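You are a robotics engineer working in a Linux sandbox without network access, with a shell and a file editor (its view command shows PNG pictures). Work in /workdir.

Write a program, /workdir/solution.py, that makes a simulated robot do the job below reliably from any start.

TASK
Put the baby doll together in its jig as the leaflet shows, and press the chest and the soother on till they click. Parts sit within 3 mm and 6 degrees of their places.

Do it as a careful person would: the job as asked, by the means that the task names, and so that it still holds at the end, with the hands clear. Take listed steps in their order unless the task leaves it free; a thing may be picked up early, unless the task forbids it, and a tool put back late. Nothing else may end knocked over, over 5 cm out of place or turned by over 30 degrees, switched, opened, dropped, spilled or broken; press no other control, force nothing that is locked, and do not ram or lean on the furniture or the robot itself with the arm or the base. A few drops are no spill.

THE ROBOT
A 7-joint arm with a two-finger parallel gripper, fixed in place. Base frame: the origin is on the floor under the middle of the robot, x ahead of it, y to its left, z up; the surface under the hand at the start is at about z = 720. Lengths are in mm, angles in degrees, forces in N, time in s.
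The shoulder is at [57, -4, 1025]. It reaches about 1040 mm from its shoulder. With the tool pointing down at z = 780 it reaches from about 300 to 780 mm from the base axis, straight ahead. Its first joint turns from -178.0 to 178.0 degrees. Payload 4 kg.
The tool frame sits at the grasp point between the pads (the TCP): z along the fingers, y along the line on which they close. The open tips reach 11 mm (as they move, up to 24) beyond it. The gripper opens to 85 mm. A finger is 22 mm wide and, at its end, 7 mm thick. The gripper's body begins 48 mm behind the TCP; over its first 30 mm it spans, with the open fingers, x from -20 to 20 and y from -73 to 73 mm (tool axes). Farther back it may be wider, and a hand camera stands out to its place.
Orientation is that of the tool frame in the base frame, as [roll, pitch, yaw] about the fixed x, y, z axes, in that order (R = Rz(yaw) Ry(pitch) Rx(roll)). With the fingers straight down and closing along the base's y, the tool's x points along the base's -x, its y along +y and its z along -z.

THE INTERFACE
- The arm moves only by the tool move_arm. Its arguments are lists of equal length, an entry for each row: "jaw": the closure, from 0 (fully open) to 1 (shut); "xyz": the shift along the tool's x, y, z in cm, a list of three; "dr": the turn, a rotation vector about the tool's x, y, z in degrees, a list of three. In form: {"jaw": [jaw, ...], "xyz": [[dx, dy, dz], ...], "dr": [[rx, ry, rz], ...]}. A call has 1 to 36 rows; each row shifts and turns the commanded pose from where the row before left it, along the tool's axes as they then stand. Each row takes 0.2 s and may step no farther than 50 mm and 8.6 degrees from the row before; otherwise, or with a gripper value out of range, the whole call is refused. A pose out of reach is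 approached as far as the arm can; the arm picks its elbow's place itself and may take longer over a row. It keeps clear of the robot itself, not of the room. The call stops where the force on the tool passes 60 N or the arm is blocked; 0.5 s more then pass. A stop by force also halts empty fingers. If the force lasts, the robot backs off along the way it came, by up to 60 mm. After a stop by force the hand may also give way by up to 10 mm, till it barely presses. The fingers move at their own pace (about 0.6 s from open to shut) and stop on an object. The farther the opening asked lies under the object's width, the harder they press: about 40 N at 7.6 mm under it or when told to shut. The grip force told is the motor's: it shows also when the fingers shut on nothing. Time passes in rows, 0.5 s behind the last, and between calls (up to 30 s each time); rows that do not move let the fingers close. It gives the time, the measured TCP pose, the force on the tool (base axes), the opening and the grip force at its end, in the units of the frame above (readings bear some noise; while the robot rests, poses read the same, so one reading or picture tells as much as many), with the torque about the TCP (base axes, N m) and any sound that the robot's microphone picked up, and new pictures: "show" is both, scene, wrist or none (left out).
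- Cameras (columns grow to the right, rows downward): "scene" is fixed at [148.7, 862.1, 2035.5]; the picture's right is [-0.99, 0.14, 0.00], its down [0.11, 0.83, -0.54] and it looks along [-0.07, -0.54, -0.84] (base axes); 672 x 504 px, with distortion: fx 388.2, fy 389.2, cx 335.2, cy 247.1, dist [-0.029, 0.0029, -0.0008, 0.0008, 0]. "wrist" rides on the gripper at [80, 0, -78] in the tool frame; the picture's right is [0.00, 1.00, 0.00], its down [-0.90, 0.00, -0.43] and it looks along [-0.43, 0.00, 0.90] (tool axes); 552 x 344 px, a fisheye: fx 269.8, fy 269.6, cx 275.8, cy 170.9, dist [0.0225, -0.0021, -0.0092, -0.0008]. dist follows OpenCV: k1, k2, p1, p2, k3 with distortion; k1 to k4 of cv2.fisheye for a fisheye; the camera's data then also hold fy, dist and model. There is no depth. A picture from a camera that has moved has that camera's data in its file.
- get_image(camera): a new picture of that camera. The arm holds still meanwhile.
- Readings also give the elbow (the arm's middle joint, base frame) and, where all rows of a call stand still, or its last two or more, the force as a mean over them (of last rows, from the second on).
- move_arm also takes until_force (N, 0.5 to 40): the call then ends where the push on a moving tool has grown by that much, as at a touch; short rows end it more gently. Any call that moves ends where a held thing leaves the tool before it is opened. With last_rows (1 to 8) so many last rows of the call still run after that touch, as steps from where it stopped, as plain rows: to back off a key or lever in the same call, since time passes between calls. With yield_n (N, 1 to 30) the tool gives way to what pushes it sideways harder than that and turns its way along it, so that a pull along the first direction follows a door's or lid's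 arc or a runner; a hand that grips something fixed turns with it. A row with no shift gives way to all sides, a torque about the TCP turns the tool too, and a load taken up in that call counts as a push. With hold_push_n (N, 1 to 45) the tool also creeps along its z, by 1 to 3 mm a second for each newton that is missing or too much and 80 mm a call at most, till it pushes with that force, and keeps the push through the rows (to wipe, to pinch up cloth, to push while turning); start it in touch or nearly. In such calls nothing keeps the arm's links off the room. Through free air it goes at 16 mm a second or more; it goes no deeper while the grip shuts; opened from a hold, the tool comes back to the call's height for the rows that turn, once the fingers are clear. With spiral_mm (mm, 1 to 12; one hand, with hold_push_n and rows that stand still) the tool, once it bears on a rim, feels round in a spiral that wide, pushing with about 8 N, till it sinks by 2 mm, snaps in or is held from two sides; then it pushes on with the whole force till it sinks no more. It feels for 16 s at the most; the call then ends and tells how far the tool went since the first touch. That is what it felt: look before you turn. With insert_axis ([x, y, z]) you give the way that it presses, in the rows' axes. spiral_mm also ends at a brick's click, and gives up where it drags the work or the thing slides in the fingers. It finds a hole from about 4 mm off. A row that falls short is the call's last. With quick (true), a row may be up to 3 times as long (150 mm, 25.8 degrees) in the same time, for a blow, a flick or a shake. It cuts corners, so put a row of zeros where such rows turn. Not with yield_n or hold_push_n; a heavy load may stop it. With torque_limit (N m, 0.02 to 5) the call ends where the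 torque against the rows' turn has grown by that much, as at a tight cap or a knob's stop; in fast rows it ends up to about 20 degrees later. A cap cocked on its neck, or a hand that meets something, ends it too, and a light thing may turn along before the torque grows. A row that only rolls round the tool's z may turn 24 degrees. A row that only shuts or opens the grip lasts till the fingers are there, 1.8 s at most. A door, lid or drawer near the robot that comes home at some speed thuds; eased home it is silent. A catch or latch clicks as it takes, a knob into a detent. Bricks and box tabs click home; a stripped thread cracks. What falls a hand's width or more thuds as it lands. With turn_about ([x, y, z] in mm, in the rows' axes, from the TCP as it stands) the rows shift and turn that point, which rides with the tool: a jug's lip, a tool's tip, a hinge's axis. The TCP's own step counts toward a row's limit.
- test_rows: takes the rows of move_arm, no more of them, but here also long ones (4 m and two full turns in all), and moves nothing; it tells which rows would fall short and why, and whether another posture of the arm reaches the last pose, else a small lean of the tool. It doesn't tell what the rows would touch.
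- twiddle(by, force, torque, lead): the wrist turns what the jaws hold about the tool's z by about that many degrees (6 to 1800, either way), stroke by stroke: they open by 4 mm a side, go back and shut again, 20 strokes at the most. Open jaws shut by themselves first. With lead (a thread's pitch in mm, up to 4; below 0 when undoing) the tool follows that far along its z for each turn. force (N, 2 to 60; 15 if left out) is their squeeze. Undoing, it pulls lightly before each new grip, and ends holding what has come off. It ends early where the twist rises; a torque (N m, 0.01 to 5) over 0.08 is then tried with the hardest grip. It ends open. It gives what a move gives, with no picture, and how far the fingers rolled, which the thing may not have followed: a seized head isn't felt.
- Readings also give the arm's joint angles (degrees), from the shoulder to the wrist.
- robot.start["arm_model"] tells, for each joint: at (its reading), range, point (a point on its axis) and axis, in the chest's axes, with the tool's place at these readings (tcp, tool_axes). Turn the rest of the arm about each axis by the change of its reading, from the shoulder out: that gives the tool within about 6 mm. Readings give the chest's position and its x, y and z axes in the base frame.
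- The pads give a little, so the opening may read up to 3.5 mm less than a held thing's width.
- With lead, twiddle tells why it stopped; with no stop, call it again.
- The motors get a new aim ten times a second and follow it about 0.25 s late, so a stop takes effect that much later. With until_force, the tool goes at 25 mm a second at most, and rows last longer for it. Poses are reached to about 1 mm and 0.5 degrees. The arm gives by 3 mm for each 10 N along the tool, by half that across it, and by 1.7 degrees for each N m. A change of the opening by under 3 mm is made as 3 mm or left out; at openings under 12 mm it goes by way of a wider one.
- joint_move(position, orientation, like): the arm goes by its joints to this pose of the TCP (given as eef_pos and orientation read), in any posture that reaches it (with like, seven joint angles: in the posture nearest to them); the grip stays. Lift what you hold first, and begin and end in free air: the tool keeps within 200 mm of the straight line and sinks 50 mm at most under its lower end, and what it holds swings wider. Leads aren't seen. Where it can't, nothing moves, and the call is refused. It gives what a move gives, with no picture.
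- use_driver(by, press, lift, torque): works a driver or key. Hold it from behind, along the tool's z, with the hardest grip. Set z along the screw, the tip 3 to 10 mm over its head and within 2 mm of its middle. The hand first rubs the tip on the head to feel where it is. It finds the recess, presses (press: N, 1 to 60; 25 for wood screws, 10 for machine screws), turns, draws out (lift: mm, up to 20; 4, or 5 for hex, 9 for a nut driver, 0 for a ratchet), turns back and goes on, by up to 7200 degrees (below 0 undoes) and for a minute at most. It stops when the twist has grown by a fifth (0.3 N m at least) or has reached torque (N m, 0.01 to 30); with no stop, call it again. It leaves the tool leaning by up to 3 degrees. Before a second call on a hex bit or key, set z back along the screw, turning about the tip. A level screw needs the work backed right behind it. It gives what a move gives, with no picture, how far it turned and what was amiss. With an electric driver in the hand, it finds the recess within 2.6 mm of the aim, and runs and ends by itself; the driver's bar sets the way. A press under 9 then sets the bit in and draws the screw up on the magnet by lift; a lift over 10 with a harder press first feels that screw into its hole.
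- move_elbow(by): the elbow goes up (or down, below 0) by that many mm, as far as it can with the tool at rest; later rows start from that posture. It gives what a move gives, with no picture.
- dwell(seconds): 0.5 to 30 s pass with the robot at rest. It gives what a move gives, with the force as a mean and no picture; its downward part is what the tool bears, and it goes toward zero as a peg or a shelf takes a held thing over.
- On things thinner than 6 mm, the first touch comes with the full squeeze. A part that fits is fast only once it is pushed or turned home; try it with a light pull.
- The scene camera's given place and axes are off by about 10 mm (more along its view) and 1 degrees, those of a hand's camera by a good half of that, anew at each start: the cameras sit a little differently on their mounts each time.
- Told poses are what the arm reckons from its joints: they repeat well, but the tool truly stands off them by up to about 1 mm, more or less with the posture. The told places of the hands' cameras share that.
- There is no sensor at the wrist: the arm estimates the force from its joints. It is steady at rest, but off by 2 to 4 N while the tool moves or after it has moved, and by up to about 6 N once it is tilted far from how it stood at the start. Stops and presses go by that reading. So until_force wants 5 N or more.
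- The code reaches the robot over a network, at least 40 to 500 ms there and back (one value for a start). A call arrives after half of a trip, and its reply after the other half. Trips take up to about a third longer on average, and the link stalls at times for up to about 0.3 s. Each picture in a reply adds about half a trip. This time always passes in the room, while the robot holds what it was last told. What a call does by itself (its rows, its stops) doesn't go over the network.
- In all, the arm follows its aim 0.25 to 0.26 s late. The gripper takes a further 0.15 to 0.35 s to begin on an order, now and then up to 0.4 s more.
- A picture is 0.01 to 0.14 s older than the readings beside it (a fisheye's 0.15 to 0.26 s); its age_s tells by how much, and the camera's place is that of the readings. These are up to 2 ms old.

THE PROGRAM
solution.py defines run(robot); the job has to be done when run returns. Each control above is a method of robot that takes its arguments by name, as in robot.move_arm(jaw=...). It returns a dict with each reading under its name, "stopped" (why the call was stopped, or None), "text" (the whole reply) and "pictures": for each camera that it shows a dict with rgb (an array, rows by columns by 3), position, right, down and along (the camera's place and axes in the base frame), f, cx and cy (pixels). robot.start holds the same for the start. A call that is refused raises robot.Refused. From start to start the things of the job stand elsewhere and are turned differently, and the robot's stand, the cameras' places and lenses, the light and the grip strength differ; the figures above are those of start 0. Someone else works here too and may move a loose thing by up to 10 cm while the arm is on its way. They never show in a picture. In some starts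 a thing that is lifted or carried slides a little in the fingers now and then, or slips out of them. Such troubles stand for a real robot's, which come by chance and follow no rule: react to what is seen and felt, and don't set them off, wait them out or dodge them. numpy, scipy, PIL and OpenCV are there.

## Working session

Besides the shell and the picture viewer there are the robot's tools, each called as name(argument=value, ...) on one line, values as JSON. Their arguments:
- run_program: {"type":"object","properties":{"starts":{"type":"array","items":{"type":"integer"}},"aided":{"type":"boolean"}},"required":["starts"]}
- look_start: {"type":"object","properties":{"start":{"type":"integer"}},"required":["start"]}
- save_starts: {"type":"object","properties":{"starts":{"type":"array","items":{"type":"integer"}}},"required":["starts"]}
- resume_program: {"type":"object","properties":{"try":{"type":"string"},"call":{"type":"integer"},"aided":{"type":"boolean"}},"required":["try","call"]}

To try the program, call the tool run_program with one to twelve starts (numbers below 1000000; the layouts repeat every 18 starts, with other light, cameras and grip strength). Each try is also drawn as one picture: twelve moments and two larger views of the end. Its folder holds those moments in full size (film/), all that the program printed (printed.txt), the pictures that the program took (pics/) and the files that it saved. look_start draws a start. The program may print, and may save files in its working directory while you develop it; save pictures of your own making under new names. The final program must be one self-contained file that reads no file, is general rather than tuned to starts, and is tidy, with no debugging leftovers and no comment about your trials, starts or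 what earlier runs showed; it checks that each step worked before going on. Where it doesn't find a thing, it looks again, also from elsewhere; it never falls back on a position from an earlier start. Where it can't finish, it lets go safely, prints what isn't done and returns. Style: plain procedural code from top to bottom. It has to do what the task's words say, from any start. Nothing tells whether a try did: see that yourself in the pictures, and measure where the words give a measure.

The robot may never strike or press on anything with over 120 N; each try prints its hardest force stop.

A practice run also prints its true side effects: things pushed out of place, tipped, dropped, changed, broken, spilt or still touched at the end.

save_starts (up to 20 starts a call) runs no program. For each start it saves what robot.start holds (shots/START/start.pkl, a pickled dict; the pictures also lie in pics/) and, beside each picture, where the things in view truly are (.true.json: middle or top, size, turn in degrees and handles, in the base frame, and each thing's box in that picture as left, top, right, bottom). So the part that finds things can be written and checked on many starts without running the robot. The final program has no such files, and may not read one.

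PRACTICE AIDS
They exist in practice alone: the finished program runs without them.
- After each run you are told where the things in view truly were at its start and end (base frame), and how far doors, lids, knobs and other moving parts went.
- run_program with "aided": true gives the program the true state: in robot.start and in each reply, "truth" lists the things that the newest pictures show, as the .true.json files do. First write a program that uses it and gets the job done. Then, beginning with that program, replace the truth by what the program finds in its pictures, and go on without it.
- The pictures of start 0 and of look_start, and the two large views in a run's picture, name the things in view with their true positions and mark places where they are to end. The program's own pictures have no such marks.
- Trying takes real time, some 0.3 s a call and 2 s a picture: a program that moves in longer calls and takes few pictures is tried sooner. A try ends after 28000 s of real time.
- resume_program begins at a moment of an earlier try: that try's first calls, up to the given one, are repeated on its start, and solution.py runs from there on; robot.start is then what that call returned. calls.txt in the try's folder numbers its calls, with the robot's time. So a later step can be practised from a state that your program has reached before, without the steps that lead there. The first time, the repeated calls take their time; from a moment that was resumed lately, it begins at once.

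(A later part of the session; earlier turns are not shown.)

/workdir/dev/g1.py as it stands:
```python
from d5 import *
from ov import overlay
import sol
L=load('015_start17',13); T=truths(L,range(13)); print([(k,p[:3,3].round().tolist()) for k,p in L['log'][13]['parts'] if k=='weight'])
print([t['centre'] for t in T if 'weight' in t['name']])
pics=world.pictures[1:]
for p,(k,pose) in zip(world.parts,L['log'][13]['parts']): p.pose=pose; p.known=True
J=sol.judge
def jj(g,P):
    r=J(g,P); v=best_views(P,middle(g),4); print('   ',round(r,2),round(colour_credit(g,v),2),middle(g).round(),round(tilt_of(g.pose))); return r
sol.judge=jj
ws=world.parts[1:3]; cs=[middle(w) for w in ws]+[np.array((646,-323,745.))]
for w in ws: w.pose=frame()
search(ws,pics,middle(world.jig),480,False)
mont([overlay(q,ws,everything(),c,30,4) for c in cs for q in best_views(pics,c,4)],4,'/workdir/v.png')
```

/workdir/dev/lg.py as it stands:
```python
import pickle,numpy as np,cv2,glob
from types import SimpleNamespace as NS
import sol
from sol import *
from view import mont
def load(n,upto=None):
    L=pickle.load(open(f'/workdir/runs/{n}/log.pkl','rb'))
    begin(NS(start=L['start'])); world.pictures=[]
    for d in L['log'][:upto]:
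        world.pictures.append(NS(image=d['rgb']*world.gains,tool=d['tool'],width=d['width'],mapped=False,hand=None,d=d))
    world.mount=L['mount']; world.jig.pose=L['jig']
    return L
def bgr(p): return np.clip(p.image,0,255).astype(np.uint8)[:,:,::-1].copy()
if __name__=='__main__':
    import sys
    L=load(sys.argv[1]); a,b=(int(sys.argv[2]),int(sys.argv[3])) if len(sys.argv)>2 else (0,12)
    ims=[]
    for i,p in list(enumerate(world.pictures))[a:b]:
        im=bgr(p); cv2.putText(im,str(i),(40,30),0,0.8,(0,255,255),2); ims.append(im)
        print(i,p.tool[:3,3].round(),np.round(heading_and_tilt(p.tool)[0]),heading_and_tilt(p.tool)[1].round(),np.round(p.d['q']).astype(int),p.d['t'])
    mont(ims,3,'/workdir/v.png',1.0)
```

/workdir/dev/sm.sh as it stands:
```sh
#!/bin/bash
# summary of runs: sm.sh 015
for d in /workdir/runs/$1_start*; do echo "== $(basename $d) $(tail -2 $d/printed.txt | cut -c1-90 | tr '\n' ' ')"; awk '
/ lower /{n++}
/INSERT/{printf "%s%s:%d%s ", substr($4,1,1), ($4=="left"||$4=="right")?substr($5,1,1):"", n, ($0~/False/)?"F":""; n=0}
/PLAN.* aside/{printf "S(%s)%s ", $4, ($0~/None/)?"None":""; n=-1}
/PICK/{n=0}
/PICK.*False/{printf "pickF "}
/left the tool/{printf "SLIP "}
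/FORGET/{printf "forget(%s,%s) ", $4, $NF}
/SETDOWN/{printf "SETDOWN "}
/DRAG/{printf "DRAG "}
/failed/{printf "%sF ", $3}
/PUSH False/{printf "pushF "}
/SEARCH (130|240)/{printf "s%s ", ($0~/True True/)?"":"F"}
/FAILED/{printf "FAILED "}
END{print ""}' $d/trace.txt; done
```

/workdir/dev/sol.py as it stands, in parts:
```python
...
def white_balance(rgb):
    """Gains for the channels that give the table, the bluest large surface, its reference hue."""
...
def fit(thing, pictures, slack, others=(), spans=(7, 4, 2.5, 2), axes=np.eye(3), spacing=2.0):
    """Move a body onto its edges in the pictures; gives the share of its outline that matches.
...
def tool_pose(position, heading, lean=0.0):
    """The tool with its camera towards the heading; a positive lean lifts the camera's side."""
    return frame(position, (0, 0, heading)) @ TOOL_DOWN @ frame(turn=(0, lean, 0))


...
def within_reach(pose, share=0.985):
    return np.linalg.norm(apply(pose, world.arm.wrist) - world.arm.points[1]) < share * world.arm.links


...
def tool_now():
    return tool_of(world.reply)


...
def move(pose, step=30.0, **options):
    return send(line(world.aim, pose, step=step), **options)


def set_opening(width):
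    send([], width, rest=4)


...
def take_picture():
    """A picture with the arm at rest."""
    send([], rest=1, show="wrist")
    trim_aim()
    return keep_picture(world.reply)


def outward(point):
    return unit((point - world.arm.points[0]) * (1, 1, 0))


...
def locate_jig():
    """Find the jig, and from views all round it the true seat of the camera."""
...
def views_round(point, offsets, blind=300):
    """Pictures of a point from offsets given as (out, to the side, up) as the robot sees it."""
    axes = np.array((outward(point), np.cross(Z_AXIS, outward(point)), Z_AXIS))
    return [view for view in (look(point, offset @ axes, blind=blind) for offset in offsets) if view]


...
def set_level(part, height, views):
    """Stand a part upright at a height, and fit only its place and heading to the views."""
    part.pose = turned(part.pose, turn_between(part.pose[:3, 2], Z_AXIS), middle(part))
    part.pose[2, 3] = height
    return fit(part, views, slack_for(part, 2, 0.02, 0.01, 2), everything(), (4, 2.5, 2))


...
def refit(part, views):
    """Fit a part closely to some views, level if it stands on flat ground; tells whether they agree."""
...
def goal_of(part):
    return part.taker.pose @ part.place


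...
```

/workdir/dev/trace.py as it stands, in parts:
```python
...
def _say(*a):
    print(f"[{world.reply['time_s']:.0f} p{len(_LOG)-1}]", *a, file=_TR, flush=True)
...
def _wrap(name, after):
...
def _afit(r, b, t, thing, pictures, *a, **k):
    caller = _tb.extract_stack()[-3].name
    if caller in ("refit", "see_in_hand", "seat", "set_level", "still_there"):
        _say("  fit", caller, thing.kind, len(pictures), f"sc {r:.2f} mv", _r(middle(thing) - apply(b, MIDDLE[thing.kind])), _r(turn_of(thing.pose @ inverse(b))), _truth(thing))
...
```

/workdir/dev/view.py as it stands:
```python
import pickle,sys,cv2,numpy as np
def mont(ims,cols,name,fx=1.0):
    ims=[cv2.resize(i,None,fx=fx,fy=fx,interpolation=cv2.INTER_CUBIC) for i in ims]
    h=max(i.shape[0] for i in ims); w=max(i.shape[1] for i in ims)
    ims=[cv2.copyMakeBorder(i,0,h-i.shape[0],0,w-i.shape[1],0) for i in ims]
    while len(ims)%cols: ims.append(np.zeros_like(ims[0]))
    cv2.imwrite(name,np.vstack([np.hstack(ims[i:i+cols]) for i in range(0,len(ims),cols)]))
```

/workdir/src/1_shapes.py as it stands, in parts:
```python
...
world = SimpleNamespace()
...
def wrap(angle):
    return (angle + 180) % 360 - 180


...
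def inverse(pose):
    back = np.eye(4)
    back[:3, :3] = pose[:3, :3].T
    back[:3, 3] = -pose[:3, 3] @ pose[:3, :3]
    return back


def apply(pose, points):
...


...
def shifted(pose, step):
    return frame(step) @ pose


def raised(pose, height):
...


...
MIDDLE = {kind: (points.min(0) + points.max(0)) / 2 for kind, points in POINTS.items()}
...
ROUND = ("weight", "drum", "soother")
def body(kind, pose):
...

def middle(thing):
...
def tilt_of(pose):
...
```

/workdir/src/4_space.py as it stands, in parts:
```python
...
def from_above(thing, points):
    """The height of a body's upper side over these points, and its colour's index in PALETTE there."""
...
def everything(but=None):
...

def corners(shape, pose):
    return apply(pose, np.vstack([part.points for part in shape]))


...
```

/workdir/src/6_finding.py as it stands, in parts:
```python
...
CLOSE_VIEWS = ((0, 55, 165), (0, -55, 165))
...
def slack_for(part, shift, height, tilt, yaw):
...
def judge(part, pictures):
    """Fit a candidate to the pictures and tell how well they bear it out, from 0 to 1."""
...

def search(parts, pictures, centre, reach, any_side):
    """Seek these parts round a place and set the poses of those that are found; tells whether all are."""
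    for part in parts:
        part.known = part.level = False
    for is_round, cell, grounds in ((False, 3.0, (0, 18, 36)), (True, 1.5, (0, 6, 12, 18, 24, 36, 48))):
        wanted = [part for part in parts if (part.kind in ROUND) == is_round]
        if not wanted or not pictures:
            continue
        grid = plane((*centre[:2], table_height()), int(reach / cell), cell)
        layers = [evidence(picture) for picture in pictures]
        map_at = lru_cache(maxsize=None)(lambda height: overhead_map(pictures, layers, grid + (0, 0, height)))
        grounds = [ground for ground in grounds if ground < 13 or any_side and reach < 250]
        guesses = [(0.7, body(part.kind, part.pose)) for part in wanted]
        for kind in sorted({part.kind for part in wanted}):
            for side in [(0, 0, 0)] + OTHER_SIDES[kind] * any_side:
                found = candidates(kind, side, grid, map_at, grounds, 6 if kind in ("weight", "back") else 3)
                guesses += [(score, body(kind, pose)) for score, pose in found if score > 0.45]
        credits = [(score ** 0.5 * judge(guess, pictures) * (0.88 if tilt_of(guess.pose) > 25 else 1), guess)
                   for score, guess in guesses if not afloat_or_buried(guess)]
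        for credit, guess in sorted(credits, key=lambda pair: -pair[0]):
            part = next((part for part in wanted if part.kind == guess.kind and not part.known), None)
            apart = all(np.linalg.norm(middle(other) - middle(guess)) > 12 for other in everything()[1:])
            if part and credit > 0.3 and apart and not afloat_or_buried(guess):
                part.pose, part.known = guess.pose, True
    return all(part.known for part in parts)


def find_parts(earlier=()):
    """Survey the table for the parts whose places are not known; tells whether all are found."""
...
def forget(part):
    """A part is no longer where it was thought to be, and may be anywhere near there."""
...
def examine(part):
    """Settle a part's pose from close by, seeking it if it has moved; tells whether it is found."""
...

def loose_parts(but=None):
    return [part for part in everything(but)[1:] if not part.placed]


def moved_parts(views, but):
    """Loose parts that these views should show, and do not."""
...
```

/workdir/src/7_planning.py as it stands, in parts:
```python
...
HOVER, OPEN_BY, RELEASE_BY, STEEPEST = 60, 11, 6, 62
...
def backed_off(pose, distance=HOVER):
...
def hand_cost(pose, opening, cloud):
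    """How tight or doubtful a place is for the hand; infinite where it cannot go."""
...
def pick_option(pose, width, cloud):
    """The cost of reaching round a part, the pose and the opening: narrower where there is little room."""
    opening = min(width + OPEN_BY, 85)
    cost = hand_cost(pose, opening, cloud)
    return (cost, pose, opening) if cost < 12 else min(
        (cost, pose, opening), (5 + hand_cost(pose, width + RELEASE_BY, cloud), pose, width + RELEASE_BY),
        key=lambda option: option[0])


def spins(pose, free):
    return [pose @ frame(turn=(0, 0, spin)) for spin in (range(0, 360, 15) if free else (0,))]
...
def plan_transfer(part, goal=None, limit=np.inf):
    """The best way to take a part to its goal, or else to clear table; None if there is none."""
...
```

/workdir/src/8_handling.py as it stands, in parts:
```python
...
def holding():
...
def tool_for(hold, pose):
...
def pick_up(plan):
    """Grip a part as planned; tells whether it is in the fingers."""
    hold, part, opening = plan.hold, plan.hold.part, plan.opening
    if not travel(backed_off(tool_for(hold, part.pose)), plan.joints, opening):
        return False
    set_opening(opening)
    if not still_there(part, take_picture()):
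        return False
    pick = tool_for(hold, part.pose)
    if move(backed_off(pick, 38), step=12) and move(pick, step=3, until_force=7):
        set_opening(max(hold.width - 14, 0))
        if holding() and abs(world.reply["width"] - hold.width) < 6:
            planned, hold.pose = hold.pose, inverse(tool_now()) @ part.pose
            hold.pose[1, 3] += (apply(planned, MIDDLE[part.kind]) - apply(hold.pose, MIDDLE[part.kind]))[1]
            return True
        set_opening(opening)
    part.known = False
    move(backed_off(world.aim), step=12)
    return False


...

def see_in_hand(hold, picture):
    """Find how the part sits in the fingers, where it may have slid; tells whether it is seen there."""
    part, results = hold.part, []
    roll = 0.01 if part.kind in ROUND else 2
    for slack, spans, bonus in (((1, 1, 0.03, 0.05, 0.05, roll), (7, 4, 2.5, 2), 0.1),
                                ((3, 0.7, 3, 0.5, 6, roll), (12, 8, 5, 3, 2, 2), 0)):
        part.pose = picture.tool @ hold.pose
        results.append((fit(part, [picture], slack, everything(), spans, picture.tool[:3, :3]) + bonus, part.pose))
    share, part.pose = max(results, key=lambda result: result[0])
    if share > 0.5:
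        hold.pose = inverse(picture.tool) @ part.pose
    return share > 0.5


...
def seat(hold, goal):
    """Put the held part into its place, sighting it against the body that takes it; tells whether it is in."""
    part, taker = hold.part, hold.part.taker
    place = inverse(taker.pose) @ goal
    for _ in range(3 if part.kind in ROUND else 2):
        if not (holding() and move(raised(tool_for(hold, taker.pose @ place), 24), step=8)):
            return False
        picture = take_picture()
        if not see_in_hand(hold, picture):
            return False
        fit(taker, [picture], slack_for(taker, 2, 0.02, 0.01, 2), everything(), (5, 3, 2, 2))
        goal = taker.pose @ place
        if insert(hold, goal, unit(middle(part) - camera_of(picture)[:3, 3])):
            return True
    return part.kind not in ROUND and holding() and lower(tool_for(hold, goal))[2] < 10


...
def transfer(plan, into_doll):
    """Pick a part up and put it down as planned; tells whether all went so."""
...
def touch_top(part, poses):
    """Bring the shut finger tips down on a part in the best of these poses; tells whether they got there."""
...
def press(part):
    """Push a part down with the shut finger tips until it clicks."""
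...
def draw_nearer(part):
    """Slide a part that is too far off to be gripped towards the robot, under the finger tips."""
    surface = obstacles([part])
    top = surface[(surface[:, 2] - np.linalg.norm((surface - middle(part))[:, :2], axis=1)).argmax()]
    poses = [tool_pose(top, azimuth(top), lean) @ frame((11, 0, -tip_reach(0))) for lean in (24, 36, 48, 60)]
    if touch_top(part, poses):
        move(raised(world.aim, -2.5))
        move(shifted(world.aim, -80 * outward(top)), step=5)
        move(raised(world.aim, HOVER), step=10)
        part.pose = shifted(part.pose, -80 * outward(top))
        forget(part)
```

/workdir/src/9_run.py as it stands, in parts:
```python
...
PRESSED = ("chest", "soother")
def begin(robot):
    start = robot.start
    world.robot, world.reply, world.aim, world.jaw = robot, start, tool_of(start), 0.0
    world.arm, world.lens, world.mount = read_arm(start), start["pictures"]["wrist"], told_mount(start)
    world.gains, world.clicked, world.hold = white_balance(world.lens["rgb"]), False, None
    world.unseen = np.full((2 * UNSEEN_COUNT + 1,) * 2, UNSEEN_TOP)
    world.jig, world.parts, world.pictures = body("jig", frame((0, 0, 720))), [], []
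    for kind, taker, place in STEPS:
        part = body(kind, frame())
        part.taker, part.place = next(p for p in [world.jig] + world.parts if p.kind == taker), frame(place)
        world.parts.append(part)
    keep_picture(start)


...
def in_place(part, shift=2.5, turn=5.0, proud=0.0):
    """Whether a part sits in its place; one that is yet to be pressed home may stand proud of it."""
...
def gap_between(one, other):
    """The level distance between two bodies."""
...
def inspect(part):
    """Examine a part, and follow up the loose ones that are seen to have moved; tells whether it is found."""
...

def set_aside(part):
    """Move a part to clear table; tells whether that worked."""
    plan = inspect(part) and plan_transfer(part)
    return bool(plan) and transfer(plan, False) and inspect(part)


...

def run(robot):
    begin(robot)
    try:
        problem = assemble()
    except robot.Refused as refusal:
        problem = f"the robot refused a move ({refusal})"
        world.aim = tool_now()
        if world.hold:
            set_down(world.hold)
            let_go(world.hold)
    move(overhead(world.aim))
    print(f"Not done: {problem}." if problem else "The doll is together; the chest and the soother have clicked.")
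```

View /workdir/v.png

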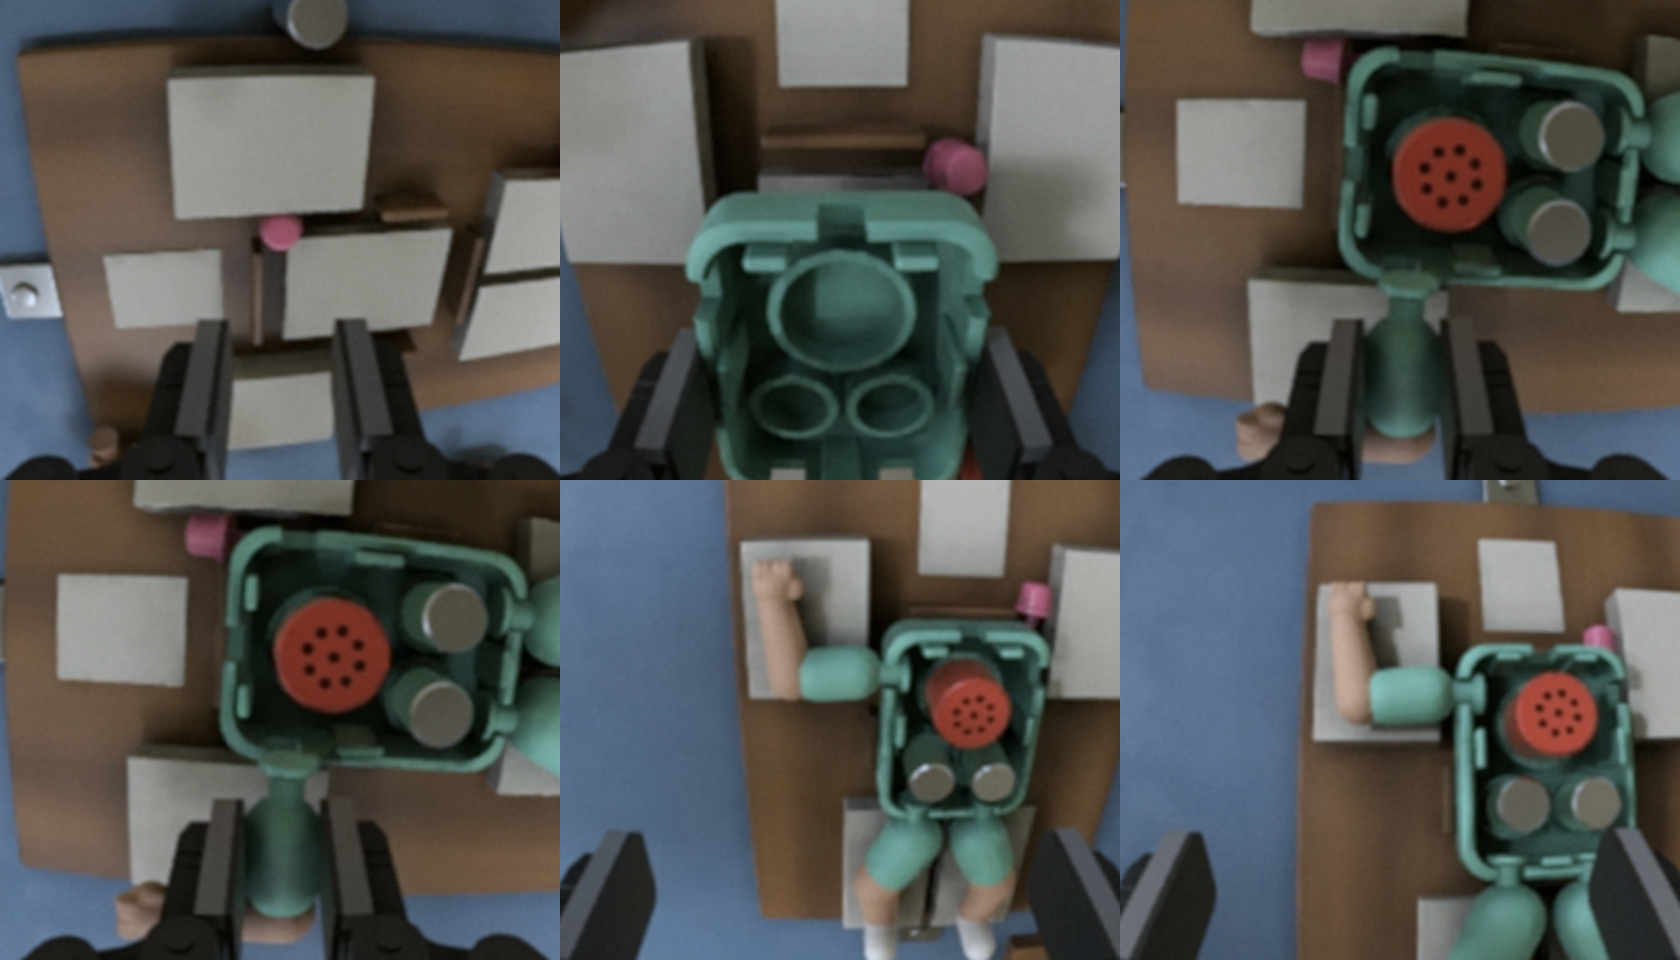

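```bash
cd /workdir/dev && cat > h1.py <<'E'
from lg import *
import re,sys
for run in sys.argv[1:]:
    L=load(run); tr=open(f'/workdir/runs/{run}/trace.txt').read()
    done=[(int(m[1]),m[2]) for m in re.finditer(r' p(\d+)\] DONE (.*)',tr)]
    prev=None; out=[]
    for k,(i,kind) in enumerate(done):
        d=L['log'][min(i+1,len(L['log'])-1)]; world.mount=d['mount']; world.jig.pose=d['jig']
        for p,(kk,pose) in zip(world.parts,d['parts']): p.pose=pose; p.known=True
        back=world.parts[0]; 
        if prev is not None: back.pose=prev
        views=[world.pictures[i-1],world.pictures[i]]
        def err(part,name):
            t=[t for t in L['log'][i]['truth'] if t['name']==name]
            if not t: return ''
            t=t[0]; return f"{(middle(part)-t['centre'])[:2].round(1).tolist()} {wrap(np.degrees(np.arctan2(part.pose[1,0],part.pose[0,0]))-t['yaw']):.1f}"
        if kind in('chest',):
            head=world.parts[8]; head.placed=True; e0=err(head,'doll head'); r=refit(head,views); out.append(f"head {e0} -> {r} {err(head,'doll head')}"); continue
        if kind=='soother': continue
        sc=set_level(back,goal_of(back)[2,3],views); prev=back.pose
        out.append(f"{kind[:7]} {sc:.2f} {err(back,'doll back')}")
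    print(run,' | '.join(out))
E
python3 h1.py 015_start1 015_start11 015_start14 015_start16 015_start4 014_start0
```

```text
015_start1 back 0.91 [-0.1, -0.2] -0.1 | weight 0.90 [-0.2, -0.2] -0.3 | weight 0.86 [-1.0, -0.2] -0.2 | drum 0.84 [-0.8, -0.1] -0.3 | right l 0.78 [-1.2, -1.1] 0.3 | left le 0.75 [-0.1, -1.3] -0.2 | right a 0.80 [-1.3, 0.2] 0.3 | left ar 0.79 [0.8, -0.1] -0.7 | head 0.70 [0.3, 0.8] 0.0 | head [-0.1, -0.5] -0.5 -> True [-0.2, -0.7] -0.1
015_start11 back 0.95 [-0.8, -0.1] -0.1 | weight 0.93 [0.2, -0.4] -0.3 | weight 0.91 [-0.1, 0.3] -0.2 | drum 0.87 [-0.7, 0.5] -0.4 | right l 0.85 [-0.3, -0.6] 0.0 | left le 0.77 [0.2, -0.1] -0.2 | right a 0.88 [-0.4, 0.4] -0.1 | left ar 0.84 [0.4, 0.9] -0.5 | head 0.72 [0.0, -0.3] 0.4 | head [-0.6, -1.6] -0.4 -> True [-0.6, -1.0] -0.0
015_start14 back 0.97 [-0.1, 0.3] -0.4 | weight 0.94 [-0.4, 0.3] -0.1 | weight 0.94 [-0.3, 0.3] 0.0 | drum 0.89 [-0.3, 0.6] -0.1 | right l 0.84 [-0.5, -0.1] -0.1 | left le 0.84 [-0.4, -0.2] 0.1 | right a 0.89 [-1.1, 0.5] -0.0 | left ar 0.85 [-0.1, 0.8] 0.0 | head 0.77 [-0.5, -0.3] -0.1 | head [-0.4, 1.3] 1.0 -> True [-0.9, -0.0] -0.2
015_start16 back 0.95 [0.4, 0.5] -0.2 | weight 0.94 [0.2, 0.3] -0.2 | weight 0.89 [-0.0, 0.7] -0.0 | drum 0.83 [-0.4, 0.6] -0.4 | right l 0.82 [-0.7, -0.5] 0.1 | left le 0.78 [-0.0, -0.2] -0.2 | right a 0.86 [-0.7, 0.6] 0.1 | left ar 0.83 [0.1, 1.0] 0.6 | head 0.76 [0.6, 0.3] -0.2 | head [-0.5, -0.5] 0.3 -> True [-0.6, -1.1] 0.8
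015_start4 back 0.91 [-0.0, -0.4] 0.3 | weight 0.92 [0.1, -0.6] 0.2 | weight 0.87 [0.4, -0.7] 0.2 | drum 0.81 [0.2, -0.3] 0.2 | right l 0.83 [-0.4, -1.2] 0.4 | left le 0.79 [0.2, -1.4] 0.1 | right a 0.84 [-0.7, -0.7] 0.3 | left ar 0.79 [-0.1, -0.5] -0.2 | head 0.76 [0.1, 0.1] -0.0 | left le 0.81 [0.4, -1.0] -0.2 | head [0.3, -1.0] 0.4 -> True [0.6, -1.0] -0.2
014_start0 back 0.92 [-0.4, -0.0] -0.1 | weight 0.93 [0.6, 0.7] -0.2 | weight 0.88 [0.2, 0.7] -0.1 | drum 0.90 [0.4, 0.9] -0.1 | right l 0.86 [-0.8, 0.1] -0.2 | left le 0.80 [0.0, 0.2] -0.1 | right a 0.84 [-0.8, 0.9] 0.0 | left ar 0.83 [0.8, 0.0] -0.2 | head 0.74 [0.4, 0.9] -0.0 | head [-0.4, -0.4] -0.3 -> True [-0.5, -0.5] -0.4
```

```bash
cd /workdir && rm -rf src_old && cp -r src src_old && python3 - <<'E'
import re
def sub(f,a,b):
    s=open(f).read(); assert s.count(a)==1,(f,a,s.count(a)); open(f,'w').write(s.replace(a,b))
f='src/6_finding.py'
sub(f,'''def search(parts, pictures, centre, reach, any_side):''','''def prior(part):
    """How likely a part is to lie like this: less so on its side, and far less on top of a loose part."""
    perched = any(from_above(other, middle(part))[1] for other in loose_parts() if other.kind != "back")
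    return (0.88 if tilt_of(part.pose) > 25 else 1) * (0.45 if perched else 1)


def search(parts, pictures, centre, reach, any_side):''')
sub(f,'''        credits = [(score ** 0.5 * judge(guess, pictures) * (0.88 if tilt_of(guess.pose) > 25 else 1), guess)
''','''        credits = [(score ** 0.5 * judge(guess, pictures) * prior(guess), guess)
''')
sub(f,'''def loose_parts(but=None):
    return [part for part in everything(but)[1:] if not part.placed]


''','')
sub('src/4_space.py','''def corners(shape, pose):''','''def loose_parts(but=None):
    return [part for part in everything(but)[1:] if not part.placed]


def corners(shape, pose):''')

f='src/7_planning.py'
sub(f,'''    opening = min(width + OPEN_BY, 85)
    cost = hand_cost(pose, opening, cloud)
    return (cost, pose, opening) if cost < 12 else min(
        (cost, pose, opening), (5 + hand_cost(pose, width + RELEASE_BY, cloud), pose, width + RELEASE_BY),
        key=lambda option: option[0])
''','''    opening = min(width + OPEN_BY, 85)
    cost = hand_cost(pose, opening, cloud)
    if cost >= 12:
        cost, opening = min((cost, opening), (5 + hand_cost(pose, width + RELEASE_BY, cloud), width + RELEASE_BY))
    misses = sum(np.linalg.norm((pose - miss)[:3, 3]) < 8 and abs(pose[:3, 1] @ miss[:3, 1]) > 0.94
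                 for miss in world.missed_picks)
    return cost + 20 * misses, pose, opening
''')

f='src/8_handling.py'
sub(f,'''    if move(backed_off(pick, 38), step=12) and move(pick, step=3, until_force=7):
        set_opening(max(hold.width - 14, 0))
        if holding() and abs(world.reply["width"] - hold.width) < 6:
            planned, hold.pose = hold.pose, inverse(tool_now()) @ part.pose
            hold.pose[1, 3] += (apply(planned, MIDDLE[part.kind]) - apply(hold.pose, MIDDLE[part.kind]))[1]
            return True
        set_opening(opening)
    part.known = False
''','''    if move(backed_off(pick, 38), step=12):
        move(pick, step=3, until_force=7)
    if np.linalg.norm((tool_now() - pick)[:3, 3]) < 3:
        set_opening(max(hold.width - 14, 0))
        if holding() and abs(world.reply["width"] - hold.width) < 6:
            planned, hold.pose = hold.pose, inverse(tool_now()) @ part.pose
            hold.pose[1, 3] += (apply(planned, MIDDLE[part.kind]) - apply(hold.pose, MIDDLE[part.kind]))[1]
            return True
        set_opening(opening)
    world.missed_picks.append(pick)
    part.known = False
''')
sub(f,'''def see_in_hand(hold, picture):
    """Find how the part sits in the fingers, where it may have slid; tells whether it is seen there."""
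    part, results = hold.part, []
    roll = 0.01 if part.kind in ROUND else 2
    for slack, spans, bonus in (((1, 1, 0.03, 0.05, 0.05, roll), (7, 4, 2.5, 2), 0.1),
                                ((3, 0.7, 3, 0.5, 6, roll), (12, 8, 5, 3, 2, 2), 0)):
        part.pose = picture.tool @ hold.pose
        results.append((fit(part, [picture], slack, everything(), spans, picture.tool[:3, :3]) + bonus, part.pose))
    share, part.pose = max(results, key=lambda result: result[0])
    if share > 0.5:
        hold.pose = inverse(picture.tool) @ part.pose
    return share > 0.5
''','''def see_in_hand(hold, gripped, picture, trust):
    """Find how the part sits in the fingers; tells whether it is seen there.

    It counts as having slid from where it was gripped if that fits better by more than the trust."""
    part, results = hold.part, []
    roll = 0.01 if part.kind in ROUND else 2
    for slack, spans, bonus in (((1, 1, 0.03, 0.05, 0.05, roll), (7, 4, 2.5, 2), trust),
                                ((3, 0.7, 3, 0.5, 6, roll), (12, 8, 5, 3, 2, 2), 0)):
        part.pose = picture.tool @ gripped
        share = fit(part, [picture], slack, everything(), spans, picture.tool[:3, :3])
        results.append((share + bonus if share > 0.45 else 0, part.pose))
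    share, part.pose = max(results, key=lambda result: result[0])
    if share:
        hold.pose = inverse(picture.tool) @ part.pose
    return share > 0


def sighted(taker, picture):
    """The pose of the body that takes a part, corrected by a picture if that shows it well."""
    before = taker.pose
    share = fit(taker, [picture], slack_for(taker, 1, 0.02, 0.01, 0.05), everything(), (4, 2.5, 2))
    seen, taker.pose = taker.pose, before
    return seen if share > 0.8 and np.linalg.norm((seen - before)[:3, 3]) < 1.5 else before
''')
sub(f,'''    part, taker = hold.part, hold.part.taker
    place = inverse(taker.pose) @ goal
    for _ in range(3 if part.kind in ROUND else 2):
        if not (holding() and move(raised(tool_for(hold, taker.pose @ place), 24), step=8)):
            return False
        picture = take_picture()
        if not see_in_hand(hold, picture):
            return False
        fit(taker, [picture], slack_for(taker, 2, 0.02, 0.01, 2), everything(), (5, 3, 2, 2))
        goal = taker.pose @ place
''','''    part, gripped = hold.part, hold.pose
    place = inverse(part.taker.pose) @ goal
    for trust in (0.25, 0) if part.kind in ROUND else (0.1, 0):
        if not (holding() and move(raised(tool_for(hold, goal), 24), step=8)):
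            return False
        picture = take_picture()
        if not see_in_hand(hold, gripped, picture, trust):
            return False
        goal = sighted(part.taker, picture) @ place
''')

f='src/9_run.py'
sub(f,'''    world.gains, world.clicked, world.hold = white_balance(world.lens["rgb"]), False, None
''','''    world.gains, world.clicked, world.hold, world.missed_picks = white_balance(world.lens["rgb"]), False, None, []
''')
s=open(f).read()
a=s.index('def set_aside(part):'); b=s.index('def run(robot):')
s=s[:a]+'''def measure_taker(part):
    """Measure anew how the back or the head lies, whichever takes this part."""
    taker, before = part.taker, part.taker.pose
    views = world.views = [] if taker is world.jig else views_round(middle(taker), CLOSE_VIEWS)
    if views and not (set_level(taker, goal_of(taker)[2, 3], views) > 0.55 if taker.kind == "back"
                      else refit(taker, views)):
        taker.pose = before


def review(part):
    """After a mishap, see anew where all the loose parts are, the lost ones first."""
    for other in sorted(world.parts, key=lambda other: other.known):
        if not other.placed and not (other is part and other.known):
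            examine(other)
    measure_taker(part)


def set_aside(part):
    """Move a part to clear table; tells whether that worked."""
    plan = inspect(part) and plan_transfer(part)
    return bool(plan) and transfer(plan, False) and inspect(part)


def advance(part, limit):
    """Make one move towards seating a part: clear its place, put it in, or set it down to grip it anew.

    Tells whether the move went as planned."""
    target = body(part.kind, goal_of(part))
    near = sorted(loose_parts(but=part), key=lambda other: gap_between(other, target))
    if near and gap_between(near[0], target) < 20:
        return set_aside(near[0])
    if part.kind == "soother":
        plan = plan_transfer(part, target.pose, limit + 30)
    else:
        ready = part.level if part.kind in ROUND else tilt_of(part.pose) < 15
        plan = ready and plan_transfer(part, target.pose, limit)
    if plan:
        part.placed = transfer(plan, True)
        return part.placed
    if part.set_down and part.level and near and gap_between(near[0], target) < 60:
        return set_aside(near[0])
    plan = plan_transfer(part)
    if plan:
        part.set_down = transfer(plan, False)
        return part.set_down
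    if not within_reach(tool_pose(middle(part), 0)):
        return draw_nearer(part)
    return bool(near) and set_aside(min(near, key=lambda other: gap_between(other, part)))


def put_in(part):
    """Go on until a part is seen in its place, and has clicked if it is to; tells whether it is."""
    part.set_down, reseated, world.clicked = False, 0, False
    for attempt in range(16):
        if not inspect(part):
            return False
        must_press = part.kind in PRESSED and not world.clicked
        if part.kind in PRESSED and world.clicked and in_place(part, 4, 15):
            part.placed = True
        else:
            lenient = 1 + 0.2 * min(reseated, 2)
            reseated += part.placed
            part.placed = in_place(part, 2.5 * lenient, 5 * lenient, 3 * must_press)
        if not part.placed:
            if not advance(part, 30 + 6 * attempt):
                review(part)
        elif must_press and reseated < 4:
            press(part)
        else:
            return not must_press
    return False


def check_inside(parts, views):
    """Look the parts in the back over, and seat anew those that have shifted; tells whether all sit."""
    shifted_parts = [part for part in parts if not (refit(part, views) and in_place(part))]
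    return all(put_in(part) for part in shifted_parts)


def assemble():
    """Do the leaflet's steps; gives what is not done, or None."""
    if not locate_jig():
        return "the jig was not found"
    find_parts(world.pictures[1:])
    for step, part in enumerate(world.parts):
        measure_taker(part)
        if part.kind == "chest" and not check_inside(world.parts[1:step], world.views):
            return "a part in the back is out of its place, so the chest and the soother are not on"
        if not put_in(part):
            return "not in place: " + ", ".join(other.kind for other in world.parts[step:])
    return None


'''+s[b:]
open(f,'w').write(s)
sub('src/8_handling.py','''    if touch_top(part, poses):
        move(raised(world.aim, -2.5))
        move(shifted(world.aim, -80 * outward(top)), step=5)
        move(raised(world.aim, HOVER), step=10)
        part.pose = shifted(part.pose, -80 * outward(top))
        forget(part)
''','''    if not touch_top(part, poses):
        return False
    move(raised(world.aim, -2.5))
    move(shifted(world.aim, -80 * outward(top)), step=5)
    move(raised(world.aim, HOVER), step=10)
    part.pose = shifted(part.pose, -80 * outward(top))
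    forget(part)
    return True
''')
sub('dev/trace.py','"see_in_hand", "seat"','"see_in_hand", "sighted"')
open('dev/trace.py','a').write('''_wrap("review", lambda r, b, t, part: _say("REVIEWED", part.kind))
''')
sub('dev/sm.sh','/DRAG/','/REVIEWED/{printf "REV "}\n/DRAG/')
E
dev/build.sh dev/rec.py dev/trace.py && cd dev && python3 g1.py
```

```text
1966 solution.py
[('weight', [306.0, -399.0, 719.0]), ('weight', [633.0, -91.0, 730.0])]
[[305.0, -399.0, 733.0], [646.0, -323.0, 745.0]]
    0.58 0.64 [ 306. -399.  732.] 0
    0.6 0.78 [ 646. -323.  745.] 0
    0.59 0.88 [633. -92. 742.] 0
    0.49 0.79 [631. -76. 732.] 0
```

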